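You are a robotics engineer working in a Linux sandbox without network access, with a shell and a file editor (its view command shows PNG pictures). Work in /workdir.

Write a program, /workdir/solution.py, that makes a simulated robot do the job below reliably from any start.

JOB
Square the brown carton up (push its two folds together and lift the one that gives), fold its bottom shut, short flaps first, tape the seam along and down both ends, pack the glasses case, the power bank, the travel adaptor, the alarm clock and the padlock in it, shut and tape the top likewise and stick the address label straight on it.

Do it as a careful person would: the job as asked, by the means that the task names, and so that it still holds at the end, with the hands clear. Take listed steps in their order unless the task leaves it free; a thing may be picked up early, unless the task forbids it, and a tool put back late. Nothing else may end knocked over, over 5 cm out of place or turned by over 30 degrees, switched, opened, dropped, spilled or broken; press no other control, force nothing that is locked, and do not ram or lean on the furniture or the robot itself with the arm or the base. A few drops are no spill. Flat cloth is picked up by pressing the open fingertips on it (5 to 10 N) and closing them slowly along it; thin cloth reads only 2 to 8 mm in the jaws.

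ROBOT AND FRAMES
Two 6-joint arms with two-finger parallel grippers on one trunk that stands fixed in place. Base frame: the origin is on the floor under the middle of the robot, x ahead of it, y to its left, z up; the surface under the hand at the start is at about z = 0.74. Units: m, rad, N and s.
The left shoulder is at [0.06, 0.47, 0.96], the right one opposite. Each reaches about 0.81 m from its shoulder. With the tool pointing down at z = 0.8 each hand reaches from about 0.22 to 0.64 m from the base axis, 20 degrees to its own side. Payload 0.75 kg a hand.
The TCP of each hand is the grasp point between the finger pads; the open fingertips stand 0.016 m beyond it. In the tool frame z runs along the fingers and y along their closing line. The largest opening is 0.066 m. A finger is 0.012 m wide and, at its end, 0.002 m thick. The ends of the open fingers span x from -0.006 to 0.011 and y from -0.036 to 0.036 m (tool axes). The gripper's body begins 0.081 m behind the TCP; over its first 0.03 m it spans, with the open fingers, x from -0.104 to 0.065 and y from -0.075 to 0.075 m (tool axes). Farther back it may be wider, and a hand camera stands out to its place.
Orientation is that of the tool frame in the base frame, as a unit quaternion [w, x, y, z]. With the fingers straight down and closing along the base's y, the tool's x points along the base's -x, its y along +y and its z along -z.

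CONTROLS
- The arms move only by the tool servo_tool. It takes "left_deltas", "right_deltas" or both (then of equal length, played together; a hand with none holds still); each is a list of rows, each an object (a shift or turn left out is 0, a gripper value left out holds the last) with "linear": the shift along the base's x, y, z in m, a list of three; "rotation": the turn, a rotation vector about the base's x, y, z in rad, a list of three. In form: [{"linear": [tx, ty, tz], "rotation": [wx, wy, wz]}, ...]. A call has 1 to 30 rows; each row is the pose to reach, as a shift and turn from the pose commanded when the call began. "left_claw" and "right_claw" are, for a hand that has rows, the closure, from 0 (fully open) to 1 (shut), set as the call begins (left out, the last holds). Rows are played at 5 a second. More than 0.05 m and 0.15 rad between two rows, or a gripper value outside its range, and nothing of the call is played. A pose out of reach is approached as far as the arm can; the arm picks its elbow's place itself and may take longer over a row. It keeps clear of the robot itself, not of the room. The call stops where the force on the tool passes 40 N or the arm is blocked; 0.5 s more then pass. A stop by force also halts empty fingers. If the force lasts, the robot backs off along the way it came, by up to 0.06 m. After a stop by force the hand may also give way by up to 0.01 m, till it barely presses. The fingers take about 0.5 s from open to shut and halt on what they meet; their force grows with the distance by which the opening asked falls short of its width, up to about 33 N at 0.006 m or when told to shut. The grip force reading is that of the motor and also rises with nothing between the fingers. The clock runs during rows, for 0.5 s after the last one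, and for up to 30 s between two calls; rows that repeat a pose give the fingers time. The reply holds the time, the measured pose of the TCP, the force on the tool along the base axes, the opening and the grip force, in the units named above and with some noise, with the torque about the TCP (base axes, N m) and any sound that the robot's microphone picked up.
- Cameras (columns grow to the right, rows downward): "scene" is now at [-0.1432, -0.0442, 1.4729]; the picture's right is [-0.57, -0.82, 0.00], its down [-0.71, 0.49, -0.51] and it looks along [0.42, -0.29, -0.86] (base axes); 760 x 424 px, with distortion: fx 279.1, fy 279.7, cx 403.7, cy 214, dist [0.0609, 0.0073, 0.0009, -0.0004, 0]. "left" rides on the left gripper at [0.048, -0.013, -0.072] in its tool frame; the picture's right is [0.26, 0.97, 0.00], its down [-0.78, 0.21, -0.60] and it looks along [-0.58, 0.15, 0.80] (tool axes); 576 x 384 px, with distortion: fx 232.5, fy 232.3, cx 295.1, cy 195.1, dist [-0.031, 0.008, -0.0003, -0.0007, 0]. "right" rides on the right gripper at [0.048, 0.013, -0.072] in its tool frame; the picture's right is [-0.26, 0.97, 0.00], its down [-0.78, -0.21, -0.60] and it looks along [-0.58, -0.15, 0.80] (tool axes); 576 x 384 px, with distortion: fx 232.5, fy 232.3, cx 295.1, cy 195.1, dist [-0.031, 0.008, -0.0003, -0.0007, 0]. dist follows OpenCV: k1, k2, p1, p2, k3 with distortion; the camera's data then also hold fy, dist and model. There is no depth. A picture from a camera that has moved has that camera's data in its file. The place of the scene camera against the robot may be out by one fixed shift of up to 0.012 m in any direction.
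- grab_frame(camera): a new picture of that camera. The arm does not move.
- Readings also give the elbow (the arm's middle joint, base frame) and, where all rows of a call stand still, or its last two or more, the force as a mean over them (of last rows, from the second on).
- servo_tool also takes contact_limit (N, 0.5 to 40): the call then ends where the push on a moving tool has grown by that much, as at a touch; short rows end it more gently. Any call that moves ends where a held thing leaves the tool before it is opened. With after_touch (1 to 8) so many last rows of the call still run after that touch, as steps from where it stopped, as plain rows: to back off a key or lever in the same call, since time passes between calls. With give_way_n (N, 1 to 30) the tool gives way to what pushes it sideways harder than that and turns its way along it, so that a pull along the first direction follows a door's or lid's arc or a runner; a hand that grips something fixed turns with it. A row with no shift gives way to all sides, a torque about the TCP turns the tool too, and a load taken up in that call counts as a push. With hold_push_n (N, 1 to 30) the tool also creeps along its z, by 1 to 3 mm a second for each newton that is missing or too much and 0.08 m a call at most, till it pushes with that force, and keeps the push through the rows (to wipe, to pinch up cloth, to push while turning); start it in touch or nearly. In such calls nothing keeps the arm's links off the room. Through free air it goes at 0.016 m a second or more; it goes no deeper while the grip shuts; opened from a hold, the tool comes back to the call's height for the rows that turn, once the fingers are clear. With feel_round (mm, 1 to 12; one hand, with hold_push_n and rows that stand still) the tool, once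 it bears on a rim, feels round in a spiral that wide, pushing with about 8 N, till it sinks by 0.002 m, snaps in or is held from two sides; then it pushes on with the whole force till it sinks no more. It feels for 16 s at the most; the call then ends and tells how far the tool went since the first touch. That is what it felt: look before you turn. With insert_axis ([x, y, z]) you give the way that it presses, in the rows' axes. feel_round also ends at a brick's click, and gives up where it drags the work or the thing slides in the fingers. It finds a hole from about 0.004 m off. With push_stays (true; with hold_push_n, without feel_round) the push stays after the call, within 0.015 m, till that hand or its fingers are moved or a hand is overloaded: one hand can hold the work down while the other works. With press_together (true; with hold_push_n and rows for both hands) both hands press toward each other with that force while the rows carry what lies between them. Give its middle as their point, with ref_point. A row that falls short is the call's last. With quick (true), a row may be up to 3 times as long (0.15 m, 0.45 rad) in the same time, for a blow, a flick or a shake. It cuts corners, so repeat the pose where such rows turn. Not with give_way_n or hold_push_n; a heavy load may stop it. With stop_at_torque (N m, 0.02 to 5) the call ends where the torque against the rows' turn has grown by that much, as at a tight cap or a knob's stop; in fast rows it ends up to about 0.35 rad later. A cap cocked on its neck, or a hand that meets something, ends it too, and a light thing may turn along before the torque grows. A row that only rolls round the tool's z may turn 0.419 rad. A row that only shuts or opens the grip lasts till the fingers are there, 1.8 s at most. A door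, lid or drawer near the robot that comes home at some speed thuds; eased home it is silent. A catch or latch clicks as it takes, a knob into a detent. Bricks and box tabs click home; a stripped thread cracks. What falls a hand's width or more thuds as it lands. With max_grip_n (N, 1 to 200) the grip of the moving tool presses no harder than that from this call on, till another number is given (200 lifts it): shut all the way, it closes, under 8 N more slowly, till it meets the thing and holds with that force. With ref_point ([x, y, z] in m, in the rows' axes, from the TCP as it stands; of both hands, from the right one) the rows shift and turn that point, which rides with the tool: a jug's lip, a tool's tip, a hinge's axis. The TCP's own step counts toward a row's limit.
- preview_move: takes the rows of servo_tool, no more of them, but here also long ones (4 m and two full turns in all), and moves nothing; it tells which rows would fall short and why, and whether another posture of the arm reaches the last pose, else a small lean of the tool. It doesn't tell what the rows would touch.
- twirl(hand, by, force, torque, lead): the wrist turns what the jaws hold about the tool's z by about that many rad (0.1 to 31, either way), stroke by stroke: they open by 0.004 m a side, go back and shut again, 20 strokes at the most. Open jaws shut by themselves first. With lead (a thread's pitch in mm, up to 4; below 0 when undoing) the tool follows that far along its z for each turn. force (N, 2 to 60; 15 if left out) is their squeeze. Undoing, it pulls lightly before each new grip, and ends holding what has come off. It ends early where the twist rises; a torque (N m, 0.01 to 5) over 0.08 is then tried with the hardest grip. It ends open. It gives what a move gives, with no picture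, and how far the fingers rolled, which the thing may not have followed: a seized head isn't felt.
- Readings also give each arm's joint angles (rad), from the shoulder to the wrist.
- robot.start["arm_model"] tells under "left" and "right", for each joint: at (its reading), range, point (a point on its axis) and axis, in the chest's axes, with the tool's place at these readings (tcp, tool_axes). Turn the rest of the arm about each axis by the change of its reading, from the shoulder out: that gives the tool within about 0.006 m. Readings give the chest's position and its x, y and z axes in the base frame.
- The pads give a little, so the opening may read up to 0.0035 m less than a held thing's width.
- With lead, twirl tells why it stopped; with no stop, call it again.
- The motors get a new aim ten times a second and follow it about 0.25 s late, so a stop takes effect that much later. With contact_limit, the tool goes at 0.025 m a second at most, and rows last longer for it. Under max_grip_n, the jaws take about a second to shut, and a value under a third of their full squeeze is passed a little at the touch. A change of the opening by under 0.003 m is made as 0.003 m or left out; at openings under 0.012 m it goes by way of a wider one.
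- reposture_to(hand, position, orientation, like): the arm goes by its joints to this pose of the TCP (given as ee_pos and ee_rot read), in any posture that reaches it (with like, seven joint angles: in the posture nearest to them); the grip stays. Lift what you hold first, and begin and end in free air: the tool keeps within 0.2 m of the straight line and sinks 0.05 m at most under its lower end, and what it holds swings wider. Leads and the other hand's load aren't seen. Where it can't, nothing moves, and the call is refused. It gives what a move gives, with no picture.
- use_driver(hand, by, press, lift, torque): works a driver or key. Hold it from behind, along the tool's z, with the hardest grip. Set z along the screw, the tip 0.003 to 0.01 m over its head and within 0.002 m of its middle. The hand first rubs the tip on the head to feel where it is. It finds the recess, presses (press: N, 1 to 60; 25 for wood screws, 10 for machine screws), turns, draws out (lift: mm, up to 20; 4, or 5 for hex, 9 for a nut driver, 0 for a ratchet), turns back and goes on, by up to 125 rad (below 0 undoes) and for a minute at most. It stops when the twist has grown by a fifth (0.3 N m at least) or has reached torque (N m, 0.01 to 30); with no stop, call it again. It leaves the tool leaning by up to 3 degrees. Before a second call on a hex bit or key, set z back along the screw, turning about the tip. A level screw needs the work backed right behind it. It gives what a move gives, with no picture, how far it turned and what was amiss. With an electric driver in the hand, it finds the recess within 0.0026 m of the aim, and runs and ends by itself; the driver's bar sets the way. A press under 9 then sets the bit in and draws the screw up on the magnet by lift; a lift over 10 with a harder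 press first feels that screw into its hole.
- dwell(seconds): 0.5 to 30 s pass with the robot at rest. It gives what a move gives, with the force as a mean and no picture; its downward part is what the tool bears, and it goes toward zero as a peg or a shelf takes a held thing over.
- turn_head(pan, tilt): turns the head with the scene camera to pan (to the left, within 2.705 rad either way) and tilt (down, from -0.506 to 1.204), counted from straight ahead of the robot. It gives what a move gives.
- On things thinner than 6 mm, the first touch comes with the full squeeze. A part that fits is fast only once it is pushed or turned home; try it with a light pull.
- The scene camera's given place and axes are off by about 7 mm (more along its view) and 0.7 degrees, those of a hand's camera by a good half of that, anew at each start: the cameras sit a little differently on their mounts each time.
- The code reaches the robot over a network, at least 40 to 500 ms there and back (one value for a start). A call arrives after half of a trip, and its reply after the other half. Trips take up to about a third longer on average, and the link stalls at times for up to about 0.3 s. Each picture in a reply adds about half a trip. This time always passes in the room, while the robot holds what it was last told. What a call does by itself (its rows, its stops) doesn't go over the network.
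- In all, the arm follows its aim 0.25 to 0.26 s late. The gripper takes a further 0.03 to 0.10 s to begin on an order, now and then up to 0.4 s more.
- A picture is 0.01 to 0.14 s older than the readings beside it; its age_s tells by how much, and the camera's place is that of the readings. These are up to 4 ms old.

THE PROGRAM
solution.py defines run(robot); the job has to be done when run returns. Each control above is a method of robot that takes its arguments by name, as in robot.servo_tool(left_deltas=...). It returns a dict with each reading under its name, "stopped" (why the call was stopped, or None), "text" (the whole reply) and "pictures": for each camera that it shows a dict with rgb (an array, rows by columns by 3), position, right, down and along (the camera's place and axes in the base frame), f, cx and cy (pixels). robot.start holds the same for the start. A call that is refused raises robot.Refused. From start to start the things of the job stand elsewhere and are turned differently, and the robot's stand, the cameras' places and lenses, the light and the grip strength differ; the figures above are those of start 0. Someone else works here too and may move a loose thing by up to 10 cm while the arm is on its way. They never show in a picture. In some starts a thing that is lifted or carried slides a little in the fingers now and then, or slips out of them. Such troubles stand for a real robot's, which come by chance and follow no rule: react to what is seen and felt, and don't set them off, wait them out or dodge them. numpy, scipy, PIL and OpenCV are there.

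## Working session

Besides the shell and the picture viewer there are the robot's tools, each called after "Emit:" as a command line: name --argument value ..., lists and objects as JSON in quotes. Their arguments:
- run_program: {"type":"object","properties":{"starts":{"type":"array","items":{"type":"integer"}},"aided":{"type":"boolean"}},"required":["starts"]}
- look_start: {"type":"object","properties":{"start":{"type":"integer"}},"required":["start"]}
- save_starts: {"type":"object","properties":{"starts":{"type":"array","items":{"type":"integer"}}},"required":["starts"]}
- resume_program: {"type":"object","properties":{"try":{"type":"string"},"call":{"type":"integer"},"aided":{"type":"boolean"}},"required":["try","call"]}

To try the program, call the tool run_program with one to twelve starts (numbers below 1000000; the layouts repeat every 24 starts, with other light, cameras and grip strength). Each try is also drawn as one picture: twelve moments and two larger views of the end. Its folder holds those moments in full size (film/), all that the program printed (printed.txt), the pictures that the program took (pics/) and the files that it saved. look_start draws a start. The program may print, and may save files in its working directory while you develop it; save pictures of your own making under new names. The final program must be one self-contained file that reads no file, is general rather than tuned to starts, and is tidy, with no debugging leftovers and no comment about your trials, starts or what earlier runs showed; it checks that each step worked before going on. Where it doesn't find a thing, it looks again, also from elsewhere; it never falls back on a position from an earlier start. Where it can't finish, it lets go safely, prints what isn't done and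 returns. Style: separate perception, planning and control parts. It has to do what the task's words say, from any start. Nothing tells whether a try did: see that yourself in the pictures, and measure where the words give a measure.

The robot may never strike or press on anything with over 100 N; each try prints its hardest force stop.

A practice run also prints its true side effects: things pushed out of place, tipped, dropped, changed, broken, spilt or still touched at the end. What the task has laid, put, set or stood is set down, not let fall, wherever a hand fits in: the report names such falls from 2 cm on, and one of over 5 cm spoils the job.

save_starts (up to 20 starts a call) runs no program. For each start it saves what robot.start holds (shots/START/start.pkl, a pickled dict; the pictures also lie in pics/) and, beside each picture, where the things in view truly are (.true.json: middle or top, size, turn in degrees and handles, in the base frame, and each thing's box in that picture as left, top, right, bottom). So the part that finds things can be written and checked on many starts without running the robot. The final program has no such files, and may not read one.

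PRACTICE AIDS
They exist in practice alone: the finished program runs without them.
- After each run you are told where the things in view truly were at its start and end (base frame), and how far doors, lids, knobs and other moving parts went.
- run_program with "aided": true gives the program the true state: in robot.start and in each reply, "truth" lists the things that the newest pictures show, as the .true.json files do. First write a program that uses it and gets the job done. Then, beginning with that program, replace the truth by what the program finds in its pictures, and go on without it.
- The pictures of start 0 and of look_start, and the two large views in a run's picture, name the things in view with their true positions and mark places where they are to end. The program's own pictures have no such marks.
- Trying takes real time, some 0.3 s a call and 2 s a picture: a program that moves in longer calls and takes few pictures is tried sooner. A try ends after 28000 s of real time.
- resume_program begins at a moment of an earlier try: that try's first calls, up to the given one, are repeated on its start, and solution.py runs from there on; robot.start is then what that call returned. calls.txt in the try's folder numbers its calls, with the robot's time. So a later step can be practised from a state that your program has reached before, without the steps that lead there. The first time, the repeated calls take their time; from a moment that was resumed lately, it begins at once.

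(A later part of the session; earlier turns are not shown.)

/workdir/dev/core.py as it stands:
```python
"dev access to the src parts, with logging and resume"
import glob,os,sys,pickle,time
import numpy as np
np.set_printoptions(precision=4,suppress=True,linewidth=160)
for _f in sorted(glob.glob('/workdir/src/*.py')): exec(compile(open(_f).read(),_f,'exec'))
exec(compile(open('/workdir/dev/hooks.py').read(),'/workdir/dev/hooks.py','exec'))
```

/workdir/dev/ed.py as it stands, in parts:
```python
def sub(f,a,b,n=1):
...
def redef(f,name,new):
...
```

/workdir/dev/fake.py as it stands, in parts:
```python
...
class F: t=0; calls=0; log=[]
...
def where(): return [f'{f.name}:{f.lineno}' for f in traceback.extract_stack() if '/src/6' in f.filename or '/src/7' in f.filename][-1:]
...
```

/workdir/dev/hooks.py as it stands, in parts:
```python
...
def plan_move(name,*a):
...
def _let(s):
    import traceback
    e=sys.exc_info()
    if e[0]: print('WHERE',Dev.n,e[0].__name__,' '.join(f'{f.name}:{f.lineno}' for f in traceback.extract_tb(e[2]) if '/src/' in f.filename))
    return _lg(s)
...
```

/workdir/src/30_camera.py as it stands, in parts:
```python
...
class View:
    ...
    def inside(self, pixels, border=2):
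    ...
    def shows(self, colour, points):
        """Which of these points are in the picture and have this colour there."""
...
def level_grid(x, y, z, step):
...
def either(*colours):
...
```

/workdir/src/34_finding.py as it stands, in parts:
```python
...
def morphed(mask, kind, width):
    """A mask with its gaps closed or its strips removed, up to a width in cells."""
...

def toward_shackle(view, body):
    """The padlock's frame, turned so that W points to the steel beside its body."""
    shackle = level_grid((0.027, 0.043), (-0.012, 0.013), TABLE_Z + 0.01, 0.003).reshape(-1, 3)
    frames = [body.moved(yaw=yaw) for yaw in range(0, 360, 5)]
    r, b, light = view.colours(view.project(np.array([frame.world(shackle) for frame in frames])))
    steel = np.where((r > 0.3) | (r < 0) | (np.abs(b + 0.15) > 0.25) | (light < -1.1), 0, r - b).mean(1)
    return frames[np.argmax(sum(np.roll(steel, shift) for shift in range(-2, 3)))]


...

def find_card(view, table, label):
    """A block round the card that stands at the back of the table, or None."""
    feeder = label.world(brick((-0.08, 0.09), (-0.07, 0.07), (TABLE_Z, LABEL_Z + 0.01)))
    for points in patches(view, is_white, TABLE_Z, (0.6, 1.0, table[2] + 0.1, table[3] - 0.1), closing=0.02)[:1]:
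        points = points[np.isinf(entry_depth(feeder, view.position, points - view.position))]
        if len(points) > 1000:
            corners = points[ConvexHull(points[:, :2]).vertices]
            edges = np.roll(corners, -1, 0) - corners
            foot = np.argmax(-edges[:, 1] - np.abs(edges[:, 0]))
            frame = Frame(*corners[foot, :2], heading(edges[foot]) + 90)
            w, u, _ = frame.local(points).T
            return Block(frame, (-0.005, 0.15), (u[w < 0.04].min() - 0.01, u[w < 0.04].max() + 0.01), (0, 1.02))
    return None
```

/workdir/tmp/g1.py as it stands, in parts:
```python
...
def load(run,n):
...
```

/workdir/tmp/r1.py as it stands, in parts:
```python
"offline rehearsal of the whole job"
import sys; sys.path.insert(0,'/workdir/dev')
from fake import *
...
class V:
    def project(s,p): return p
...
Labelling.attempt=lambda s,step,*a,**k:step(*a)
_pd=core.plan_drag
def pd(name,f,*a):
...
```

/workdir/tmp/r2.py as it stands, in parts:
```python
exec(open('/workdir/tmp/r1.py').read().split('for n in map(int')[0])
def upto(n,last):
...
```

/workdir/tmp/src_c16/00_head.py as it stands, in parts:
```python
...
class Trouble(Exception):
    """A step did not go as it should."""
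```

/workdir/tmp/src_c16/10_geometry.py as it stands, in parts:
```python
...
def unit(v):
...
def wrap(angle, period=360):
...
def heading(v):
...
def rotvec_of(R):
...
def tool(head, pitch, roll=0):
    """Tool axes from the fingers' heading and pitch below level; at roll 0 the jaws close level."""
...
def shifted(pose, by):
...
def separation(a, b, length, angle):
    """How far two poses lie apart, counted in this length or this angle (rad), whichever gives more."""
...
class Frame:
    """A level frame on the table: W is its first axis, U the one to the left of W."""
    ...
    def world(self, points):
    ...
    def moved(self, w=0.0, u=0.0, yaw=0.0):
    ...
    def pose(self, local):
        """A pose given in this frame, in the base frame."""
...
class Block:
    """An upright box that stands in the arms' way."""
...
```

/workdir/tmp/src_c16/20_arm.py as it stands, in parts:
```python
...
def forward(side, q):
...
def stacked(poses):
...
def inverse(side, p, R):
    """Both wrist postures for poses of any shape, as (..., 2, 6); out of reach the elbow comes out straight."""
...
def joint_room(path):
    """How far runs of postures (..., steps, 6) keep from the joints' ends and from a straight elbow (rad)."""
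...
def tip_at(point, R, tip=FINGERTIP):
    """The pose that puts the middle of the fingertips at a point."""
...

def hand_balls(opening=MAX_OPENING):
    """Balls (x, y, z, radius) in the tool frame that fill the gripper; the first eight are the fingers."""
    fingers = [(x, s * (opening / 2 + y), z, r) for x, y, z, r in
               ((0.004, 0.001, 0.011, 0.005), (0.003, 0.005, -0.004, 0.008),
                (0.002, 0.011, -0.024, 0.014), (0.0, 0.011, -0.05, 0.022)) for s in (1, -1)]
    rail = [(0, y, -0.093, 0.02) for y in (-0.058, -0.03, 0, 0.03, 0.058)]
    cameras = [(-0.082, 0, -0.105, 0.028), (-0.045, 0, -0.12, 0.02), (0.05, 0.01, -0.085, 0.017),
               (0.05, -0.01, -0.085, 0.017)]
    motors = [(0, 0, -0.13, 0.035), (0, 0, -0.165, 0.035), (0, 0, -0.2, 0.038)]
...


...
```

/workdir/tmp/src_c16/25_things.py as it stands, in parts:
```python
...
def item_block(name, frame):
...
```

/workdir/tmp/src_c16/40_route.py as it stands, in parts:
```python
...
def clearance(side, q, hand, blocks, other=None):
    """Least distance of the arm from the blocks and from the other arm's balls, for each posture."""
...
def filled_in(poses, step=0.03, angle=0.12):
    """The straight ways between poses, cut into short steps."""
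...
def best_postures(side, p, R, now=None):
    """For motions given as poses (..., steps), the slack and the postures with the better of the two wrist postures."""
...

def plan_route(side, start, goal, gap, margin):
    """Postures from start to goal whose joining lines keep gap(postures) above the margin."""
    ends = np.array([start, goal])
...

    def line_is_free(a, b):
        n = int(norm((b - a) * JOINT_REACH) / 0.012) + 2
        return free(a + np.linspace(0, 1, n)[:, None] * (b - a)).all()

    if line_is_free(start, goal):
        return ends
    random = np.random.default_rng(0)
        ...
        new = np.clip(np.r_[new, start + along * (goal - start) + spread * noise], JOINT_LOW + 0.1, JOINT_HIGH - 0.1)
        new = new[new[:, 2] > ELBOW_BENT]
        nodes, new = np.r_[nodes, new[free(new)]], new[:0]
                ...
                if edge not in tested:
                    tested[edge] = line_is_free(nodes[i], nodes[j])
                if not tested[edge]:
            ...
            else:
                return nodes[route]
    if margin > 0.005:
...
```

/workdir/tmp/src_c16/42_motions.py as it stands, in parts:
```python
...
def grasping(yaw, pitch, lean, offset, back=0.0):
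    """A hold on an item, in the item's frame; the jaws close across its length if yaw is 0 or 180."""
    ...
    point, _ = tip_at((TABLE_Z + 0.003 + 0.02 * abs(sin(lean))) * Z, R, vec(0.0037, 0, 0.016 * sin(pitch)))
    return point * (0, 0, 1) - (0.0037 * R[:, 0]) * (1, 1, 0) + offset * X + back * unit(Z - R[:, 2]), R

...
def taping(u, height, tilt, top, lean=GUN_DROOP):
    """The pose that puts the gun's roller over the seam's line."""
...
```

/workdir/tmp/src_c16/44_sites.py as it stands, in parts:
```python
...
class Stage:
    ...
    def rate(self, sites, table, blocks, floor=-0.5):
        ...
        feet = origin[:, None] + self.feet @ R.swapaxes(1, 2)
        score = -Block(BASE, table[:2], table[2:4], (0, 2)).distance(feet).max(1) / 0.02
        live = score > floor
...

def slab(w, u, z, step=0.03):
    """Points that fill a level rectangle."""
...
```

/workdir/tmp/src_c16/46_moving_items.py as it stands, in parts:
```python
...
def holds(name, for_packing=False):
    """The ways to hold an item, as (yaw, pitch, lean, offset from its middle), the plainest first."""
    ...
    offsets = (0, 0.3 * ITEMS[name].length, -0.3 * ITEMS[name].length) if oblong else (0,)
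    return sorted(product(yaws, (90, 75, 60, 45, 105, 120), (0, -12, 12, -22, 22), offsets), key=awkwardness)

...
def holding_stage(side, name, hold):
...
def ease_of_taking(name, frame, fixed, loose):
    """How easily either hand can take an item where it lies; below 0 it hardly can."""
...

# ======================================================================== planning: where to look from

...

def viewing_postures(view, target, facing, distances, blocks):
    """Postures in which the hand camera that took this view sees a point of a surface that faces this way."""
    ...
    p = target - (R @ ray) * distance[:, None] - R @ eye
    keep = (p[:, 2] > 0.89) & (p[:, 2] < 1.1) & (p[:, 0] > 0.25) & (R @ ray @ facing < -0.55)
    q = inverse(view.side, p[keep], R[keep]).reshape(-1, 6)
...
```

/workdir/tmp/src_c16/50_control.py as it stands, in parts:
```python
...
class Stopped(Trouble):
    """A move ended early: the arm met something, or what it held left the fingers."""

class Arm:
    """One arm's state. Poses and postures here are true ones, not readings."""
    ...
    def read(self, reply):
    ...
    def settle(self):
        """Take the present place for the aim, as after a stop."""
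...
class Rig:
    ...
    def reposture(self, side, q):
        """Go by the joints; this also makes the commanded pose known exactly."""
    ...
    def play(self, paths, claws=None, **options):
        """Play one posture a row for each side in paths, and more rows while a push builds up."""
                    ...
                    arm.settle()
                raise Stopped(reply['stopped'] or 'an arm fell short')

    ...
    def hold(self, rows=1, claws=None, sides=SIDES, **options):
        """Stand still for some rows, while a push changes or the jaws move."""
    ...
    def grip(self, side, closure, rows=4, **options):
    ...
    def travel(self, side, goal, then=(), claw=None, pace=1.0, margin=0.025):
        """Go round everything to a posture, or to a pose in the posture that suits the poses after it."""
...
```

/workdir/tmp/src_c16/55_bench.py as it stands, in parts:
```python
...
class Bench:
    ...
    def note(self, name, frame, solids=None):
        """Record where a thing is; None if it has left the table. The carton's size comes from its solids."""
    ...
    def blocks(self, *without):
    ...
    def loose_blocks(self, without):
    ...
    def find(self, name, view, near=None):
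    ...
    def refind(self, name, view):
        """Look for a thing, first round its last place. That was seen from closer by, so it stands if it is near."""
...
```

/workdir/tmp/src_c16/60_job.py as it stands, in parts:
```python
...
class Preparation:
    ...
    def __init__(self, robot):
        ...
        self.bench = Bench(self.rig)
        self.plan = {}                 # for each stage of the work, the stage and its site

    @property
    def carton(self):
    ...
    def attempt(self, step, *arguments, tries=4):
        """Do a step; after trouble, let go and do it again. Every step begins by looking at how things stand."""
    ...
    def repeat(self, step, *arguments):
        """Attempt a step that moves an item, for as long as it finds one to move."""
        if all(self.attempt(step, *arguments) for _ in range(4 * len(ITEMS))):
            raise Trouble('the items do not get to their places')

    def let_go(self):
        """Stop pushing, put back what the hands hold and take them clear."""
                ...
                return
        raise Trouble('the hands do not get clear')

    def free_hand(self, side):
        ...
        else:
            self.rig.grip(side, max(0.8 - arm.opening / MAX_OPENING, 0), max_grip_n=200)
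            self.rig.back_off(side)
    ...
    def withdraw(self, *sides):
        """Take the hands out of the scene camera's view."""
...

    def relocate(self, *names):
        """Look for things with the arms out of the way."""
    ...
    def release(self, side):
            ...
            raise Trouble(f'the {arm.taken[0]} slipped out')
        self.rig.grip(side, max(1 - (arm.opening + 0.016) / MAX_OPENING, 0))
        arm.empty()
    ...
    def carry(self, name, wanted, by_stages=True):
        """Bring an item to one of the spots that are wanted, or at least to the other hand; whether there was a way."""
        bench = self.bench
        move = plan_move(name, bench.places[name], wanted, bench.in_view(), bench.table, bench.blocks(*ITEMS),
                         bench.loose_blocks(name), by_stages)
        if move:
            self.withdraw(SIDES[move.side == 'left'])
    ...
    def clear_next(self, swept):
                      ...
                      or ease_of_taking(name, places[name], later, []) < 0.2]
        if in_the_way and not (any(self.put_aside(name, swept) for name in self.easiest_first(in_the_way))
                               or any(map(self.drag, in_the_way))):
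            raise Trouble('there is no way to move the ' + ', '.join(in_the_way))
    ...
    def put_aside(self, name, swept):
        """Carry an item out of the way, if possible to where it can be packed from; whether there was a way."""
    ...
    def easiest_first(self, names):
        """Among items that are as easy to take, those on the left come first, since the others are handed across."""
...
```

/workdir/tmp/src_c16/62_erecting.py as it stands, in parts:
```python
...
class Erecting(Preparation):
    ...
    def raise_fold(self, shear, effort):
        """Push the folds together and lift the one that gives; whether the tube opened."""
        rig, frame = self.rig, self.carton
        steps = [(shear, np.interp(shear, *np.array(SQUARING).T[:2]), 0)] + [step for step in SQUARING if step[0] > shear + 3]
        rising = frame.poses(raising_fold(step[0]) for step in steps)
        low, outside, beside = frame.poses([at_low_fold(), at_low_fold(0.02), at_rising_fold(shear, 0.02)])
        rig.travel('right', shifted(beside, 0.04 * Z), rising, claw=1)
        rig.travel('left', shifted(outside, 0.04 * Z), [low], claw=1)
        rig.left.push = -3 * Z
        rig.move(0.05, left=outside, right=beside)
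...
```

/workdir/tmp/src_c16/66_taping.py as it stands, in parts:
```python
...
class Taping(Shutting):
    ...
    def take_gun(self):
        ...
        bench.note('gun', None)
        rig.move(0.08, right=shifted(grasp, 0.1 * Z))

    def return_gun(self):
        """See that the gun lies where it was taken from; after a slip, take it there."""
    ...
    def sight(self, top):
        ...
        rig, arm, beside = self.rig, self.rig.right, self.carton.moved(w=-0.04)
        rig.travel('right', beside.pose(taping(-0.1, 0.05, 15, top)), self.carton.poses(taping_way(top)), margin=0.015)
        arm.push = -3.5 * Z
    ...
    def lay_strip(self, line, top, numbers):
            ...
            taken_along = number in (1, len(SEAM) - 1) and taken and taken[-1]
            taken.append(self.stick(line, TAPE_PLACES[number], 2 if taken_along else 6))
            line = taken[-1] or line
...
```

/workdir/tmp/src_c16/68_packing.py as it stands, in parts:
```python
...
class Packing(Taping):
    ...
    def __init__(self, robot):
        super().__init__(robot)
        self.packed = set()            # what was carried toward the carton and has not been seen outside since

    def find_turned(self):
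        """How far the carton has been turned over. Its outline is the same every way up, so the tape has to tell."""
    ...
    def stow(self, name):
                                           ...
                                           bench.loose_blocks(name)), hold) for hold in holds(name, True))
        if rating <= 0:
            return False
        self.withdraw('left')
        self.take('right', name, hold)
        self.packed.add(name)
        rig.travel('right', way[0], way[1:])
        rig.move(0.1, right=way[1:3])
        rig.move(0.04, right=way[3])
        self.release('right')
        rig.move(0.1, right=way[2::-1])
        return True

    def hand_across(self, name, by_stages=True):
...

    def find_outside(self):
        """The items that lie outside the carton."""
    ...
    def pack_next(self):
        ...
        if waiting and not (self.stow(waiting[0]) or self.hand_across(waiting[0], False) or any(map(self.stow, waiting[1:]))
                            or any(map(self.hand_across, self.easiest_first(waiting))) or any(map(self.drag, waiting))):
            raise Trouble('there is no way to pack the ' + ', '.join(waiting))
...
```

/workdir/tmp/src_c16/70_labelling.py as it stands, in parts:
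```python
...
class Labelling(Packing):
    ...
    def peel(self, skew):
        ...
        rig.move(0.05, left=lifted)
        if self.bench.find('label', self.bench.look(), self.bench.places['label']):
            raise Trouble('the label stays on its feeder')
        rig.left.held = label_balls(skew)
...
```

```bash
cd /workdir; cat > tmp/e2.py <<'E'
import sys; sys.path.insert(0,'/workdir/dev')
from ed import *
sub('20',"def hand_balls(",'''def closure_for(opening):
    """The gripper's value for an opening; one close to the largest is made the largest."""
    return 0 if opening > MAX_OPENING - 0.005 else 1 - opening / MAX_OPENING


def hand_balls(''')
sub('42',"+ offset * X + back * unit(Z - R[:, 2]), R","+ offset * X - back * R[:, 2], R")
redef('42','on_item','''def behind_item(name, way, head, pitch, gap):
    """The shut fingers near the table, a gap from the side of an item that is to be pushed this way in its frame."""
    block = item_block(name, BASE)
    point = block.centre * (1, 1, 0) - way * (abs(way @ block.half) + gap) + (TABLE_Z + 0.007) * Z
    return tip_at(point, tool(head, pitch))
''')
sub('46',"""    return sorted(product(yaws, (90, 75, 60, 45, 105, 120), (0, -12, 12, -22, 22), offsets), key=awkwardness)""",
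"""    leans = (0, -12, 12, -22, 22) if ITEMS[name].height > 0.03 else (0, -12, 12)
    return sorted(product(yaws, (90, 75, 60, 45, 105, 120), leans, offsets), key=awkwardness)""")
redef('46','plan_drag','''def plan_push(name, frame, table, fixed, loose, least):
    """A hand, and its way to push an item to where the ease of taking it is more than `least`; or None."""
    best, body = (least, None), holding_stage('left', name, holds(name)[0]).body
    for way, distance in product((X, -X, Y, -Y), (0.04, 0.08, 0.12)):
        points = frame.world(body + np.linspace(0, distance, 6)[:, None, None] * way)
        gaps = np.min([block.distance(points).min(1) for block in fixed + loose], 0)
        if gaps.min() < min(gaps[0], 0.008) - 0.004 or on_table(table, points).min() < 0.02:
            continue
        ease = ease_of_taking(name, frame.moved(*distance * way[:2]), fixed, loose) - distance
        for side, pitch, swing, gap in product(SIDES, (90, 70, 50, 35), (0, -30, 30), (0.02, 0.035)) if ease > best[0] else ():
            head = heading(frame.origin - SHOULDER[side]) + swing - frame.yaw
            start, end = (behind_item(name, way, head, pitch, g) for g in (gap, 0.005 - distance))
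            poses = frame.poses([shifted(start, 0.05 * Z), start, end])
            room, path = best_postures(side, *stacked(filled_in(poses)))
            free = min(clearance(side, path, hand_balls(0), fixed + loose).min(),
                       clearance(side, path[:3], hand_balls(0), [item_block(name, frame)]).min())
            if min(room / 0.05, free / 0.005) > 1 and ease + free > best[0]:
                best = ease + min(free, 0.02), (side, poses)
    return best[1]
''')
sub('44',"        score = -Block(BASE, table[:2], table[2:4], (0, 2)).distance(feet).max(1) / 0.02","        score = on_table(table, feet).min(1) / 0.02")
sub('44',"def slab(",'''def on_table(table, points):
    """How far points lie within the table's edges."""
    return -Block(BASE, table[:2], table[2:4], (0, 2)).distance(points)


def slab(''')
redef('60','drag','''    def nudge(self, name):
        """Push an item that is hard to grasp, or was missed twice, to a better place; whether that was done."""
        rig, bench = self.rig, self.bench
        frame, fixed, loose = bench.places[name], bench.blocks(*ITEMS), bench.loose_blocks(name)
        ease = -0.4 if self.misses[name] > 1 else ease_of_taking(name, frame, fixed, loose)
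        plan = ease < 0.1 and plan_push(name, frame, bench.table, fixed, loose, ease + 0.4)
        if plan:
            side, (above, start, end) = plan
            self.misses[name] = 0
            self.withdraw(SIDES[side == 'left'])
            rig.travel(side, above, [start, end], claw=1, margin=0.015)
            rig.move(0.04, **{side: [start, end]})
            rig.move(0.06, **{side: shifted(end, 0.01 * unit(start[0] - end[0]) + 0.05 * Z)})
        return bool(plan)
''')
sub('60',"        self.plan = {}                 # for each stage of the work, the stage and its site\n","        self.plan = {}                 # for each stage of the work, the stage and its site\n        self.misses = dict.fromkeys(ITEMS, 0)      # how often in a row the taking of each item was begun in vain\n")
sub('60',"""        bench = self.bench
        move = plan_move(""","""        bench = self.bench
        if self.nudge(name):
            return True
        move = plan_move(""")
sub('60',"""        if in_the_way and not (any(self.put_aside(name, swept) for name in self.easiest_first(in_the_way))
                               or any(map(self.drag, in_the_way))):""","""        if in_the_way and not any(self.put_aside(name, swept) for name in self.easiest_first(in_the_way)):""")
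redef('60','take','''    def home_in(self, side, name, hold):
        """Bring a hand over an item, guided by its camera; gives the item's frame."""
        rig, bench, frame = self.rig, self.bench, self.bench.places[name]
        symmetry = 360 / len(holds(name, True))
        rig.travel(side, frame.pose(grasping(*hold[:3], 0, 0.07)), [frame.pose(grasping(*hold))], claw=0)
        for look in range(4):
            seen = bench.find(name, bench.look(side), frame)
            if seen is None:
                raise Trouble(f'the {name} is not under the hand')
            seen = Frame(seen.x, seen.y, frame.yaw + wrap(seen.yaw - frame.yaw, symmetry))
            bench.note(name, seen)
            (distance, angle), frame = frame.gap(seen), seen
            if distance > 0.03 or angle > 35:
                raise Trouble(f'the {name} is not where it was')
            if look and distance < 0.005 and angle < 6:
                break
            rig.move(**{side: frame.pose(grasping(*hold[:3], 0, 0.055))}, claws={side: closure_for(ITEMS[name].width + 0.018)})
        return frame

    def take(self, side, name, hold):
        """Grasp an item and lift it a little."""
        rig, arm = self.rig, self.rig.arms[side]
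        self.misses[name] += 1
        frame = self.home_in(side, name, hold)
        grasp = frame.pose(grasping(*hold))
        rig.move(0.05, **{side: frame.pose(grasping(*hold, 0.04))})
        grasp = shifted(grasp, np.clip(arm.aim[0] - arm.pose[0], -0.005, 0.005) * (1, 1, 0))
        rig.move(0.05, **{side: grasp})
        if arm.pose[0][2] > grasp[0][2] + 0.014:
            raise Trouble(f'the fingers do not get down beside the {name}')
        rig.grip(side, 1, 5, max_grip_n=200)
        if not ITEMS[name].width - 0.018 < arm.opening < MAX_OPENING - 0.003:
            raise Trouble(f'the fingers missed the {name}')
        self.misses[name] = 0
        block = item_block(name, frame)
        points = frame.world(np.outer(block.centre[0] + vec(-1, 0, 1) * (block.half[0] - 0.02), X) + (TABLE_Z + 0.025) * Z)
        arm.held = np.c_[(points - grasp[0]) @ grasp[1], np.full(3, 0.025)]
        arm.taken = name, frame, grasp
        self.bench.note(name, None)
        rig.move(0.08, **{side: shifted(grasp, 0.055 * Z)})
''')
sub('60',"self.rig.grip(side, max(1 - (arm.opening + 0.016) / MAX_OPENING, 0))","self.rig.grip(side, closure_for(arm.opening + 0.016))")
sub('60',"self.rig.grip(side, max(0.8 - arm.opening / MAX_OPENING, 0), max_grip_n=200)","self.rig.grip(side, closure_for(arm.opening + 0.013), max_grip_n=200)")
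redef('60','attempt','''    def attempt(self, step, *arguments, tries=5):
        """Do a step; after trouble, let go and do it again. Every step begins by looking at how things stand."""
        for _ in range(tries):
            try:
                return step(*arguments)
            except Failure:
                raise
            except Exception as trouble:
                print(f'{step.__name__}: {trouble}')
                self.let_go()
        raise Failure(f'{step.__name__} does not succeed')
''')
sub('60',"""        if all(self.attempt(step, *arguments) for _ in range(4 * len(ITEMS))):
            raise Trouble(""","""        if all(self.attempt(step, *arguments, tries=7) for _ in range(5 * len(ITEMS))):
            raise Failure(""")
sub('60',"raise Trouble('the hands do not get clear')","raise Failure('the hands do not get clear')")
sub('00','''    """A step did not go as it should."""
''','''    """A step did not go as it should."""


class Failure(Exception):
    """A step cannot be done; trying it again is of no use."""
''')
# packing
sub('68',"""        self.packed = set()            # what was carried toward the carton and has not been seen outside since
""","""        self.packed = set()
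        self.on_the_way = None         # an item that was carried toward the carton, but was not set down in it
""")
sub('68',"""        if rating <= 0:
            return False""","""        if rating <= 0 or self.misses[name] > 1:
            return False""")
sub('68',"        self.packed.add(name)\n        rig.travel","        self.on_the_way = name\n        rig.travel")
sub('68',"        self.release('right')\n","        self.release('right')\n        self.packed.add(name)\n        self.on_the_way = None\n")
redef('68','find_outside','''    def lies_inside(self, name):
        """Whether the right hand's camera shows an item in the open carton."""
        self.rig.travel('right', self.carton.pose(OVER_CARTON))
        view = self.bench.look('right')
        self.withdraw('right')
        return shows_inside(view, name, self.carton)

    def find_outside(self):
        """The items that lie outside the carton."""
        bench = self.bench
        if self.on_the_way and self.lies_inside(self.on_the_way):
            self.packed.add(self.on_the_way)
        view, waiting = bench.look(), [name for name in ITEMS if name not in self.packed]
        for name in waiting:
            frame = bench.refind(name, view)
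            if frame is None or self.rig.blocks['carton'].distance(frame.at(0, 0, LOW_TOP)) < 0:
                self.on_the_way = name
                raise Trouble(f'the {name} is not to be seen')
            bench.note(name, frame)
        self.on_the_way = None
        return waiting
''')
sub('68',"or any(map(self.hand_across, self.easiest_first(waiting))) or any(map(self.drag, waiting))):","or any(map(self.hand_across, self.easiest_first(waiting)))):")
# crossing the straight wrist
sub('40',"def plan_route(",'''def leg(a, b):
    """The corners of the way between two postures. The wrist passes straight only while all other joints stand still."""
    if a[4] * b[4] >= 0:
        return np.array([a, b])
    straight = a + (b - a) * a[4] / (a[4] - b[4])
    return np.array([a, *(straight + np.clip(end[4], -0.25, 0.25) * np.eye(6)[4] for end in (a, b)), b])


def plan_route(''')
sub('40','"""Postures from start to goal whose joining lines keep','"""Postures from start to goal whose joining legs keep')
sub('40',"""    def line_is_free(a, b):
        n = int(norm((b - a) * JOINT_REACH) / 0.012) + 2
        return free(a + np.linspace(0, 1, n)[:, None] * (b - a)).all()

    if line_is_free(start, goal):
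        return ends""","""    def leg_is_free(*postures):
        corners = leg(*postures)
        return all(free(np.linspace(a, b, int(norm((b - a) * JOINT_REACH) / 0.012) + 2)).all()
                   for a, b in zip(corners, corners[1:]))

    if leg_is_free(start, goal):
        return leg(start, goal)""")
sub('40',"new = new[new[:, 2] > ELBOW_BENT]","new = new[(new[:, 2] > ELBOW_BENT) & (np.abs(new[:, 4]) > 0.25)]")
sub('40',"tested[edge] = line_is_free(","tested[edge] = leg_is_free(")
sub('40',"                return nodes[route]","                return np.concatenate([[start]] + [leg(*nodes[[i, j]])[1:] for i, j in zip(route, route[1:])])")
E
python3 tmp/e2.py; grep -n "Block(BASE, table" src/*.py; cat tmp/r1.py; sed -i 's/if e\[0\]: print/if e[0]: print/' dev/hooks.py
```

```text
src/44_sites.py:42:    return -Block(BASE, table[:2], table[2:4], (0, 2)).distance(points)
"offline rehearsal of the whole job"
import sys; sys.path.insert(0,'/workdir/dev')
from fake import *
def fs(s,top,*e):
    fl=s.fl if top==s.top else OPEN; s.top,s.fl=top,fl
    s.bench.note('carton',s.carton,standing_carton(s.carton,top,fl if len(e)>1 else e[0])); return fl if len(e)>1 else e[0]
def after(name,f):
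    g=getattr(Labelling,name)
    def h(s,*a,**k): r=g(s,*a,**k); f(s); return r
    setattr(Labelling,name,h)
Labelling.find_standing=fs
after('fold_far_flap',lambda s:setattr(s,'fl',(0,78,42,78))); after('fold_near_flap',lambda s:setattr(s,'fl',FOLDED)); after('hold_shut',lambda s:setattr(s,'fl',SHUT))
Labelling.find_flat=lambda s:s.withdraw()
def fl(s,shears=None,slides=(0,)):
    s.bench.note('carton',s.carton.moved(u=slides[0]),lying_carton(s.carton.moved(u=slides[0]),shears[-1] if shears else s.shear)); return shears[-1] if shears else s.shear
Labelling.find_lying=fl; after('overbend',lambda s:(setattr(s,'shear',100),s.bench.note('carton',s.carton.moved(u=-0.025),lying_carton(s.carton.moved(u=-0.025),100))))
def ft(s):
    s.withdraw()
    if s.stands: s.bench.note('carton',s.carton,standing_carton(s.carton,HIGH_TOP))
    return 100,s.stands
Labelling.find_tube=ft; after('tumble',lambda s:setattr(s,'stands',True))
Labelling.find_turned=lambda s:(s.withdraw(),s.turned.pop(0))[1]
Rig.heard=lambda s,w:1
core.find_seam=lambda v,f,t:f; core.find_roller=lambda v,r,a:r; core.shows_tape=lambda *a:True
class V:
    def project(s,p): return p
    def on_level(s,p,z): return p[None]
Bench.look=lambda s,c='scene':V()
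Rig.look=lambda s,c:View(FR.start['pictures'][c],type('A',(),dict(side=c,reading=np.delete(FR.start[c+'_joint angles'],2)))) 
Labelling.find_stuck_label=lambda s:(s.withdraw(),None if s.bench.places['label'] else Frame(*s.carton.world(LABEL_SPOT.origin)[:2],s.carton.yaw-90))[1]
_f=Bench.find
def f2(s,name,v,near=None):
    if name=='gun': F.width=0.02
    return None if name=='label' and s.rig.left.opening<0.03 else _f(s,name,v,near)
Bench.find=f2
after('lay',lambda s:s.bench.places.update(label=None))
_pe=Labelling.peel
def pe(s,k): F.width=0; _pe(s,k)
Labelling.peel=pe
Labelling.attempt=lambda s,step,*a,**k:step(*a)
_pd=core.plan_drag
def pd(name,f,*a):
    r=_pd(name,f,*a); print('DRAG',name[:4],r and (r[0],(r[1][2][0]-r[1][1][0]).round(2)),end=' ')
    if r: F.j.bench.note(name,Frame(*(f.origin+r[1][2][0]-r[1][1][0])[:2],f.yaw))
    return r
core.plan_drag=pd
_jf=job_for
def job_for(*a): F.j=_jf(*a); return F.j
_print=print
core.print=lambda *a,**k:None
for n in map(int,sys.argv[1:]):
    j=job_for(n,Labelling); j.top=j.fl=None; j.shear=2; j.stands=False; j.turned=[0,180]; print('\n==',n,end=' '); t0=time.time()
    low={k:round(float(st.rate(site.numbers[None],j.bench.table,j.bench.fixed_blocks(),-9)[0]),1) for k,(st,site) in j.plan.items()}; print({k:v for k,v in low.items() if v<0.6},end=' ')
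    for what,step,*a in job_steps(j)[2:]:
        try: step(*a)
        except Trouble as e: print('\n   !!',what,e,[f'{f.name}:{f.lineno}' for f in traceback.extract_tb(e.__traceback__) if '/src/6' in f.filename or '/src/7' in f.filename][-3:],end=' '); break
        if what=='make room': print('|',end=' ')
    print(f'cpu {time.time()-t0:.0f}',end='',flush=True)
```

```bash
cd /workdir; ls runs/115_start6/my | awk -F_ '$1>738 && $1<770' | grep png | tr '\n' ' '; ls runs/115_start7/my | grep png | tail -12 | tr '\n' ' '; grep -E "^STEP 14" runs/115_start[47]/log.txt; awk '/^\[74[0-9] /,/^\[752 /' runs/115_start6/log.txt | cut -c1-100 | head -9
```

```text
739_scene.png 742_scene.png 748_scene.png 761_scene.png 762_scene.png 765_scene.png 768_scene.png 692_right.png 696_scene.png 699_scene.png 700_scene.png 703_scene.png 719_scene.png 722_scene.png 728_scene.png 740_scene.png 741_scene.png 787_scene.png 788_scene.png runs/115_start4/log.txt:STEP 14 stick the label on 760 t=1559 cpu=127
runs/115_start7/log.txt:STEP 14 stick the label on 696 t=1479 cpu=105
[740 t=1656] l p=[0.176 0.616 1.09 ] e=[0 0 1] re=[0 0 0] f=[2 2 2] op=0.0658
[741 t=1657] r p=[ 0.175 -0.616  1.088] e=[ 0  0 -1] re=[0 0 0] f=[ 3 -2  4] op=0.0659
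[743 t=1664] l p=[0.576 0.399 0.988] e=[ 62 347 138] re=[-59 -14  65] f=[-10   5   0] op=0.0328
[744 t=1668] l p=[0.512 0.051 0.851] e=[-2 -1  2] re=[0 0 0] f=[-7 11  4] op=0.0328
[745 t=1670] l p=[0.558 0.054 0.822] e=[0 0 3] re=[0 0 0] f=[-9 13  6] op=0.0328
[746 t=1672] l p=[0.56  0.053 0.826] e=[1 0 7] re=[ 1 -1  0] f=[-9  8  9] op=0.0007
[747 t=1676] l p=[0.559 0.056 0.947] e=[ 1  2 -2] re=[0 0 0] f=[ 1 -1 -7] op=0.0003
stick_label: the label stays on its feeder
WHERE 748 Trouble attempt:19 stick_label:54 peel:22
```

```bash
cd /workdir; python3 dev/mv.py 115 3 300,80,570,260 6:742 6:748 7:728 6:761 7:741 7:788
```

```text
(no output)
```

View /workdir/tmp/v.png

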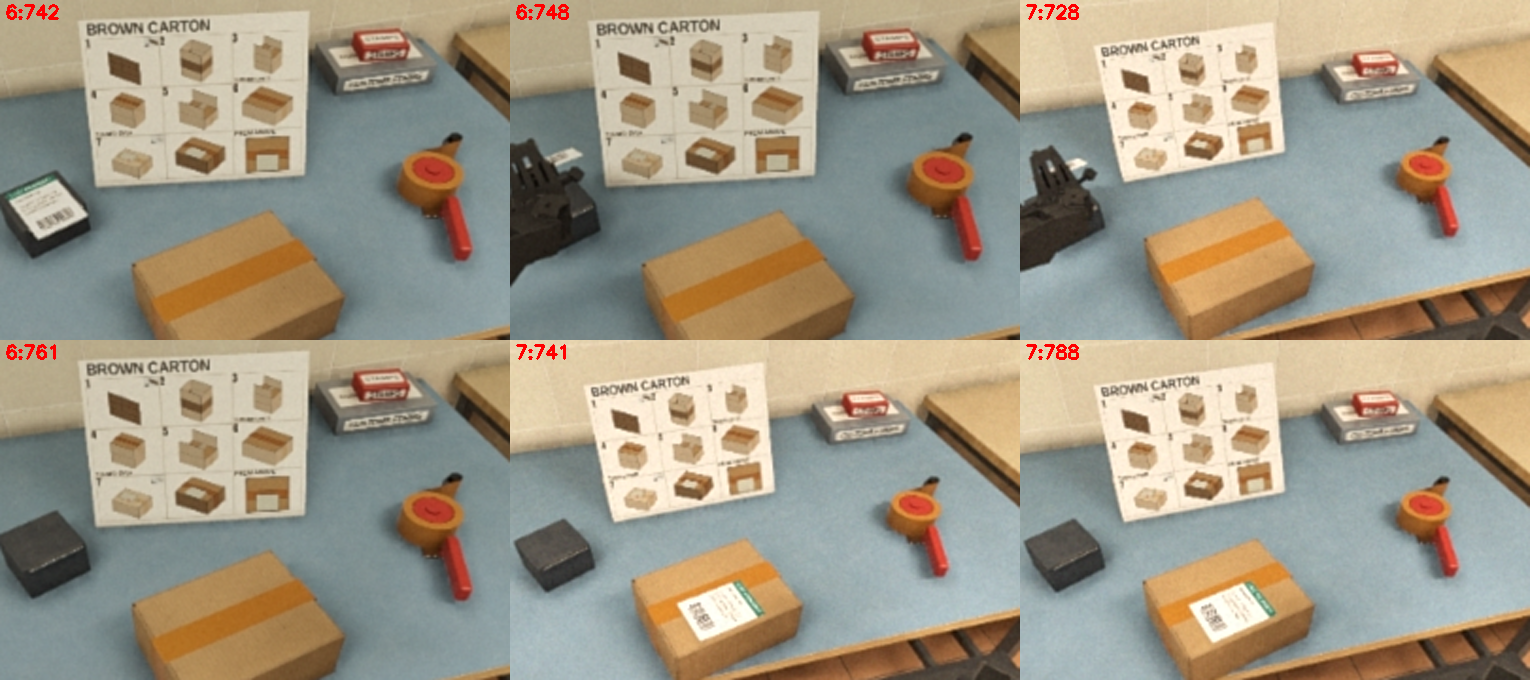

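```bash
cd /workdir; cat > tmp/k7.py <<'E'
import sys; sys.path.insert(0,'/workdir/tmp')
from g1 import *
for d in sorted(glob.glob('runs/09*')+glob.glob('runs/1[01]*')):
    o=[]
    for f in sorted(glob.glob(d+'/my/*_left.pkl')):
        e=pickle.load(open(f,'rb'))['arms']['left']
        if e['opening']<0.002 and e['read_position'][0]>0.45 and e['read_position'][1]>-0.02: o.append((os.path.basename(f)[:-9],e['read_position'].round(2).tolist()))
    if o: print(d,o[:5])
E
python3 tmp/k7.py 2>&1 | cut -c1-250 | tail -8
```

```text
(no output)
```

```bash
cd /workdir; for s in 4 7 6; do awk '/^SIGHT/{p=1} /^BARE/{p=0} p' runs/115_start$s/log.txt | grep -E "heard|^STUCK|SIGHT" | sed -E 's/ +>> //; s/heard: //; s/^STUCK/ST/; s/^SIGHT.*/\n##/' | tr '\n' ' ' | sed 's/##/\n/g' | cut -c1-420; echo; done
```

```text
 
 326 rip ST -0.14 -0.03 x4  328 rip 332 rip 333 rip 334 rip 335 rip 336 rip 337 rip 338 rip 343 rip 344 rip 345 rip 346 rip ST 0.115 0.012 x10 NO 360 rip 362 rip ST 0.14 -0.025 x2  364 snap  
 694 rip ST -0.14 -0.03 x4  695 rip 699 rip ST -0.097 0.012 x10 NO 710 rip 711 rip 712 rip 713 rip 714 rip 715 rip 719 rip 720 rip 721 rip 722 rip ST 0.115 0.012 x10 NO 736 rip 738 rip ST 0.14 -0.025 x2  740 snap 

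 
 288 rip 289 rip 293 rip 294 rip 295 rip 296 rip 297 rip 298 rip 299 rip 304 rip 306 rip ST 0.054 0.012 x2  307 rip 308 rip ST 0.115 0.012 x10 NO 322 rip 323 rip 325 snap  
 649 rip 650 rip 654 rip 655 rip 656 rip 657 rip 658 rip 659 rip 660 rip 665 rip 666 rip 667 rip 668 rip 669 rip 673 rip 674 rip 677 snap 

 
 272 rip 273 rip 277 rip 278 rip 279 rip 280 rip 281 rip 282 rip 283 rip 288 rip 289 rip 290 rip 291 rip 292 rip 296 rip 297 rip 299 snap  
 668 rip 669 rip 673 rip 674 rip 675 rip 676 rip 677 rip 678 rip 679 rip 684 rip 685 rip 686 rip 687 rip 688 rip 692 rip ST 0.14 -0.025 x2 NO 695 rip 696 snap 
```

```bash
cd /workdir; cat > tmp/e3.py <<'E'
import sys; sys.path.insert(0,'/workdir/dev')
from ed import *
sub('46',"def viewing_postures(view, target, facing, distances, blocks):","def viewing_postures(view, target, facing, distances, blocks, slant=57):")
sub('46',"(R @ ray @ facing < -0.55)","(R @ ray @ facing < -cos(slant))")
sub('46',"# ======================================================================== planning: where to look from",'''def plan_swing(now, goal, gap):
    """Two postures between which the upright right hand turns the gun to a goal's heading, just over the table."""
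    _, R = stacked([forward('right', now), goal])
    across = R[..., 1] * (1, 1, 0) / norm(R[:, :2, 1], axis=1, keepdims=True)
    if across[0] @ across[1] > cos(50):
        return []
    points = level_grid((0.3, 0.53), (-0.88, -0.5), (TABLE_Z + 0.205), 0.025).reshape(-1, 1, 3)
    pairs = inverse('right', points, np.stack([np.cross(Z, across), across, [-Z, -Z]], -1))
    ends = np.where(pairs[..., 0, 4:5] > 0, pairs[..., 0, :], pairs[..., 1, :])
    free = gap(np.linspace(ends[:, 0], ends[:, 1], 15)).min(0)
    merit = np.minimum(np.minimum(joint_room(ends) / 0.1, free / 0.02), 1) - norm(points[:, 0, :2] - (0.42, -0.68), axis=1)
    return ends[merit.argmax()] if merit.max() > 0 else []


# ======================================================================== planning: where to look from''')
sub('34',"def toward_shackle(",'''def shows_inside(view, name, carton):
    """Whether a view from above shows an item's colour in the open carton."""
    floor = carton.world(level_grid((-0.09, 0.09), (-0.115, 0.115), FLOOR + 0.02, 0.003))
    colour = is_white_or_shaded if name == 'travel adaptor' else ITEM_LOOKS[name][1]
    return morphed(view.shows(colour, floor), cv2.MORPH_OPEN, 3).sum() > 30


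def toward_shackle(''')
redef('60','relocate','''    def look_closer(self, side, target, facing, distances, slant=57):
        """A hand camera's picture of a point on a surface that faces this way."""
        rig = self.rig
        rig.travel(side, viewing_postures(rig.look(side), target, facing, distances, self.bench.blocks(), slant)[0])
        view = self.bench.look(side)
        self.withdraw(side)
        return view

    def seek(self, name, view):
        """Note where a thing lies on the table. If the overview does not show it, the hands' cameras look round."""
        bench = self.bench
        for side, x, y in ((None, 0, 0), ('right', 0.55, -0.45), ('left', 0.55, 0.1), ('right', 0.4, -0.8)):
            frame = bench.refind(name, self.look_closer(side, vec(x, y, TABLE_Z), Z, (0.3, 0.45), 35) if side else view)
            if frame and self.rig.blocks['carton'].distance(frame.at(0, 0, TABLE_Z + 0.08)) > 0:
                return bench.note(name, frame)
        raise Trouble(f'the {name} is not to be seen')

    def relocate(self, *names):
        """Look for things with the arms out of the way."""
        self.withdraw()
        view = self.bench.look()
        for name in names:
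            self.seek(name, view)
''')
sub('66',"""        rig, frame = self.rig, self.carton
        scene = self.bench.look()
        wall = frame.at(0, -HALF_U, top - 0.02)
        rig.travel('right', viewing_postures(rig.look('right'), wall, -frame.U, (0.18, 0.3), self.bench.blocks())[0])
        hand = self.bench.look('right')
        self.withdraw('right')
""","""        frame, scene = self.carton, self.bench.look()
        hand = self.look_closer('right', frame.at(0, -HALF_U, top - 0.02), -frame.U, (0.18, 0.3))
""")
sub('68',"""        self.on_the_way = None         # an item that was carried toward the carton, but was not set down in it
""","""        self.on_the_way = set()        # what was carried toward the carton, but left the fingers too soon
""")
sub('68',"        self.on_the_way = name\n        rig.travel","        self.on_the_way.add(name)\n        rig.travel")
sub('68',"        self.packed.add(name)\n        self.on_the_way = None\n","        self.packed.add(name)\n        self.on_the_way.remove(name)\n")
redef('68','lies_inside','')
redef('68','find_outside','''    def find_outside(self):
        """The items that lie outside the carton."""
        if self.on_the_way:
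            view = self.look_closer('right', self.carton.at(0, 0, FLOOR), Z, (0.3, 0.4), 15)
            for name in self.on_the_way:
                if shows_inside(view, name, self.carton) and (self.misses[name] or not self.shows_outside(name)):
                    self.packed.add(name)
            self.on_the_way -= self.packed
        waiting = [name for name in ITEMS if name not in self.packed]
        self.relocate(*waiting)
        return waiting

    def shows_outside(self, name):
        frame = self.bench.find(name, self.bench.look())
        return frame and self.rig.blocks['carton'].distance(frame.at(0, 0, LOW_TOP)) > 0
''')
# the gun
sub('66',"    def return_gun(self):",'''    def swing_gun(self, goal):
        """Turn the gun round where a slip would let it fall only a little way, and onto its right side."""
        for posture in plan_swing(self.rig.right.posture, goal, self.rig.gap('right')):
            self.rig.travel('right', posture, margin=0.015)

    def set_down(self, side, name, frame, grasp):
        if name == 'gun':
            self.swing_gun(grasp)
        super().set_down(side, name, frame, grasp)

    def return_gun(self):''')
sub('66',"        rig.move(0.08, right=shifted(grasp, 0.1 * Z))","        rig.move(0.06, right=shifted(grasp, 0.06 * Z))")
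sub('66',"""        rig.travel('right', beside.pose(taping(-0.1, 0.05, 15, top)), self.carton""","""        above = beside.pose(taping(-0.1, 0.05, 15, top))
        self.swing_gun(above)
        rig.travel('right', above, self.carton""")
sub('66',"2 if taken_along else 6))","2 if taken_along else 4 if sum(map(bool, taken)) > 3 else 6))")
redef('50','travel','''    def travel(self, side, goal, then=(), claw=None, margin=0.025):
        """Go round everything to a posture, or to a pose in the posture that suits the poses after it."""
        arm = self.arms[side]
        if isinstance(goal, tuple):
            room, path = best_postures(side, *stacked(filled_in([goal, *then])), arm.posture)
            if room < -0.15:
                raise Trouble(f'the {side} arm does not reach')
            goal = path[0]
        if clearance(side, goal, arm.balls, [block for name, block in self.blocks.items() if name != 'carton']) < -0.008:
            raise Trouble(f'there is no room for the {side} hand')
        for _ in range(3):
            route = plan_route(side, arm.posture, goal, self.gap(side), margin)
            with suppress(FellShort):
                self.play({side: paced(side, route, 0.6 if arm.load else 1)}, None if claw is None else {side: claw})
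                if np.abs(arm.reading + arm.offsets - goal).max() < 0.4:
                    return
                arm.settle()
            if separation(arm.pose, forward(side, goal), 0.05, 0.3) < 1:
                break
        self.reposture(side, goal)
''')
sub('50','''class Arm:''','''class FellShort(Stopped):
    """An arm did not get to a pose from the posture that it was in."""


class Arm:''')
sub('50',"raise Stopped(reply['stopped'] or 'an arm fell short')","raise Stopped(reply['stopped']) if reply['stopped'] else FellShort('an arm fell short')")
open('/workdir/src/40_route.py','a').write('''

def paced(side, route, pace):
    """Postures along a route, one for each row; the hand pauses for a row at each corner."""
    rows, fractions = [], np.linspace(0, 1, 41)
    for a, b in zip(route, route[1:]):
        p, R = forward(side, np.linspace(a, b, 41))
        turns = norm(rotvec_of(R[1:] @ R[:-1].transpose(0, 2, 1)), axis=1)
        steps = np.maximum(np.maximum(norm(np.diff(p, axis=0), axis=1) / 0.04, turns / 0.12), np.abs(b - a).max() / 8)
        steps = np.cumsum(np.r_[0, steps / pace + 1e-6])
        marks = np.linspace(0, steps[-1], int(steps[-1]) + 2)[1:]
        rows += [a + f * (b - a) for f in np.interp(marks, steps, fractions)] + [b]
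    return rows[:-1]
''')
# the label
sub('70',"""        if self.bench.find('label', self.bench.look(), self.bench.places['label']):
            raise Trouble""","""        if shows_label(self.bench.look('left'), self.bench.places['label']):
            raise Trouble""")
sub('34',"def find_card(",'''def shows_label(view, frame):
    """Whether the label lies in this frame on its feeder."""
    points = frame.world(level_grid((-0.02, 0.05), (-0.035, 0.036), LABEL_Z, 0.005))
    share = view.shows(either(is_white_or_shaded, is_green), points).mean()
    print('LABEL share', share, view.inside(view.project(points)).mean())
    return share > 2


def find_card(''')
E
python3 tmp/e3.py; grep -n "pace=" src/*.py; python3 - <<'E'
import re
s=open('/workdir/tmp/r1.py').read()
a=s.index('_pd=core.plan_drag'); b=s.index('_jf=job_for')
s=s[:a]+'''_pd=core.plan_push
def pd(name,f,*a):
    r=_pd(name,f,*a); print('PUSH',name[:4],'ease %.1f'%(a[-1]-0.4),r and (r[0],(r[1][2][0]-r[1][1][0]).round(2)),end=' ')
    if r:
        d=r[1][2][0]-r[1][1][0]; L=min((0.04,0.08,0.12),key=lambda x:abs(x+0.022-norm(d))); F.j.bench.note(name,Frame(*(f.origin+L*unit(d))[:2],f.yaw))
    return r
core.plan_push=pd
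core.shows_label=lambda *a:False
_ps=core.plan_swing
def ps(now,goal,gap):
    r=_ps(now,goal,gap); print('SW',len(r) and (*forward('right',r[0])[0][:2].round(2).tolist(),round(r[1][5]-r[0][5],1),'j5',round(now[4],1)),end=' '); return r
core.plan_swing=ps
'''+s[b:]
open('/workdir/tmp/r1.py','w').write(s)
E
(python3 tmp/r1.py 8 16 3 > tmp/ra.txt 2>&1 &  python3 tmp/r1.py 22 11 1 > tmp/rb.txt 2>&1; wait); cat tmp/ra.txt tmp/rb.txt | cut -c1-1000
```

```text
== 8 {} adap:r90/0>(0.30,-0.60) cloc:r105/0>(0.30,-0.76) case:l90/0o>(0.36,0.32) padl:l45/-12>(0.40,0.14) PUSH powe ease -1.7 ('left', array([-0.05,  0.01,  0.  ])) PUSH powe ease 0.0 None bank:l120/0o>(0.48,0.06) | SW (0.42, -0.68, np.float64(-3.4), 'j5', np.float64(0.6)) SW (0.42, -0.68, np.float64(3.4), 'j5', np.float64(1.2)) case:l90/0>(0.32,0.04) bank:l75/0>(0.40,-0.02) padl:l90/0>(0.34,0.02) SW (0.42, -0.68, np.float64(-3.6), 'j5', np.float64(0.6)) SW (0.42, -0.68, np.float64(3.6), 'j5', np.float64(0.9)) cpu 63
== 16 {} case:l90/0>(0.48,0.22) bank:r105/0>(0.38,-0.76) adap:r90/0>(0.48,-0.76) cloc:r105/0>(0.46,-0.86) PUSH padl ease -3.5 ('left', array([-0.03,  0.11,  0.  ])) | SW (0.42, -0.68, np.float64(-3.7), 'j5', np.float64(0.4)) SW (0.42, -0.68, np.float64(3.7), 'j5', np.float64(1.2)) case:l90/0>(0.36,0.02) padl:l105/0>(0.38,0.00) SW (0.42, -0.68, np.float64(-3.6), 'j5', np.float64(0.4)) SW (0.42, -0.68, np.float64(3.6), 'j5', np.float64(0.9)) cpu 46
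== 3 {'label': -0.6} bank:l90/0>(0.38,0.12) case:r75/0>(0.44,-0.90) adap:r75/0>(0.46,0.00) cloc:r90/0>(0.40,-0.08) cloc:l120/0>(0.50,0.08) | SW (0.42, -0.68, np.float64(-3.6), 'j5', np.float64(0.7)) SW (0.42, -0.68, np.float64(3.6), 'j5', np.float64(1.2)) bank:l90/0>(0.36,0.02) adap:r75/0>(0.44,-0.04) cloc:l75/0>(0.40,-0.02) padl:l45/0>(0.46,-0.06) SW (0.42, -0.68, np.float64(-3.4), 'j5', np.float64(0.7)) SW (0.42, -0.68, np.float64(3.4), 'j5', np.float64(0.9)) cpu 56
== 22 {} case:l90/0>(0.48,0.18) bank:r90/0>(0.30,-0.68) adap:r90/0>(0.30,-0.84) cloc:r60/0>(0.44,-0.90) PUSH padl ease -2.5 None padl:None 
   !! make room there is no way to move the padlock ['repeat:30', '<genexpr>:30', 'clear_next:239'] cpu 35
== 11 {} adap:l105/0>(0.52,0.12) PUSH padl ease 0.1 None padl:l120/-12>(0.40,0.26) | SW (0.42, -0.68, np.float64(-4.0), 'j5', np.float64(0.2)) SW (0.42, -0.68, np.float64(4.0), 'j5', np.float64(1.2)) case:None cloc:l90/0>(0.42,0.08) case:None padl:l105/0>(0.42,-0.02) case:None bank:None cloc:r45/0>(0.44,-0.42) case:None case:None bank:l90/0>(0.42,0.08) case:None bank:r45/0>(0.44,-0.44) case:None case:None adap:l105/0>(0.44,0.06) case:None adap:r120/0>(0.44,-0.42) case:None case:None padl:r105/0>(0.42,-0.46) case:None case:None case:l90/0o>(0.44,0.02) case:r60/0>(0.46,-0.44) SW (0.42, -0.68, np.float64(-3.9), 'j5', np.float64(0.2)) SW (0.42, -0.68, np.float64(3.9), 'j5', np.float64(0.9)) cpu 116
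== 1 {} cloc:r90/0>(0.26,-0.72) bank:r90/0>(0.28,-0.92) adap:r90/0>(0.26,-0.80) padl:r90/-12>(0.36,-0.96) | SW (0.42, -0.68, np.float64(-3.5), 'j5', np.float64(0.8)) SW (0.42, -0.68, np.float64(3.5), 'j5', np.float64(1.2)) case:l90/0>(0.36,0.02) SW (0.42, -0.68, np.float64(-3.7), 'j5', np.float64(0.8)) SW (0.42, -0.68, np.float64(3.7), 'j5', np.float64(0.9)) cpu 40
```

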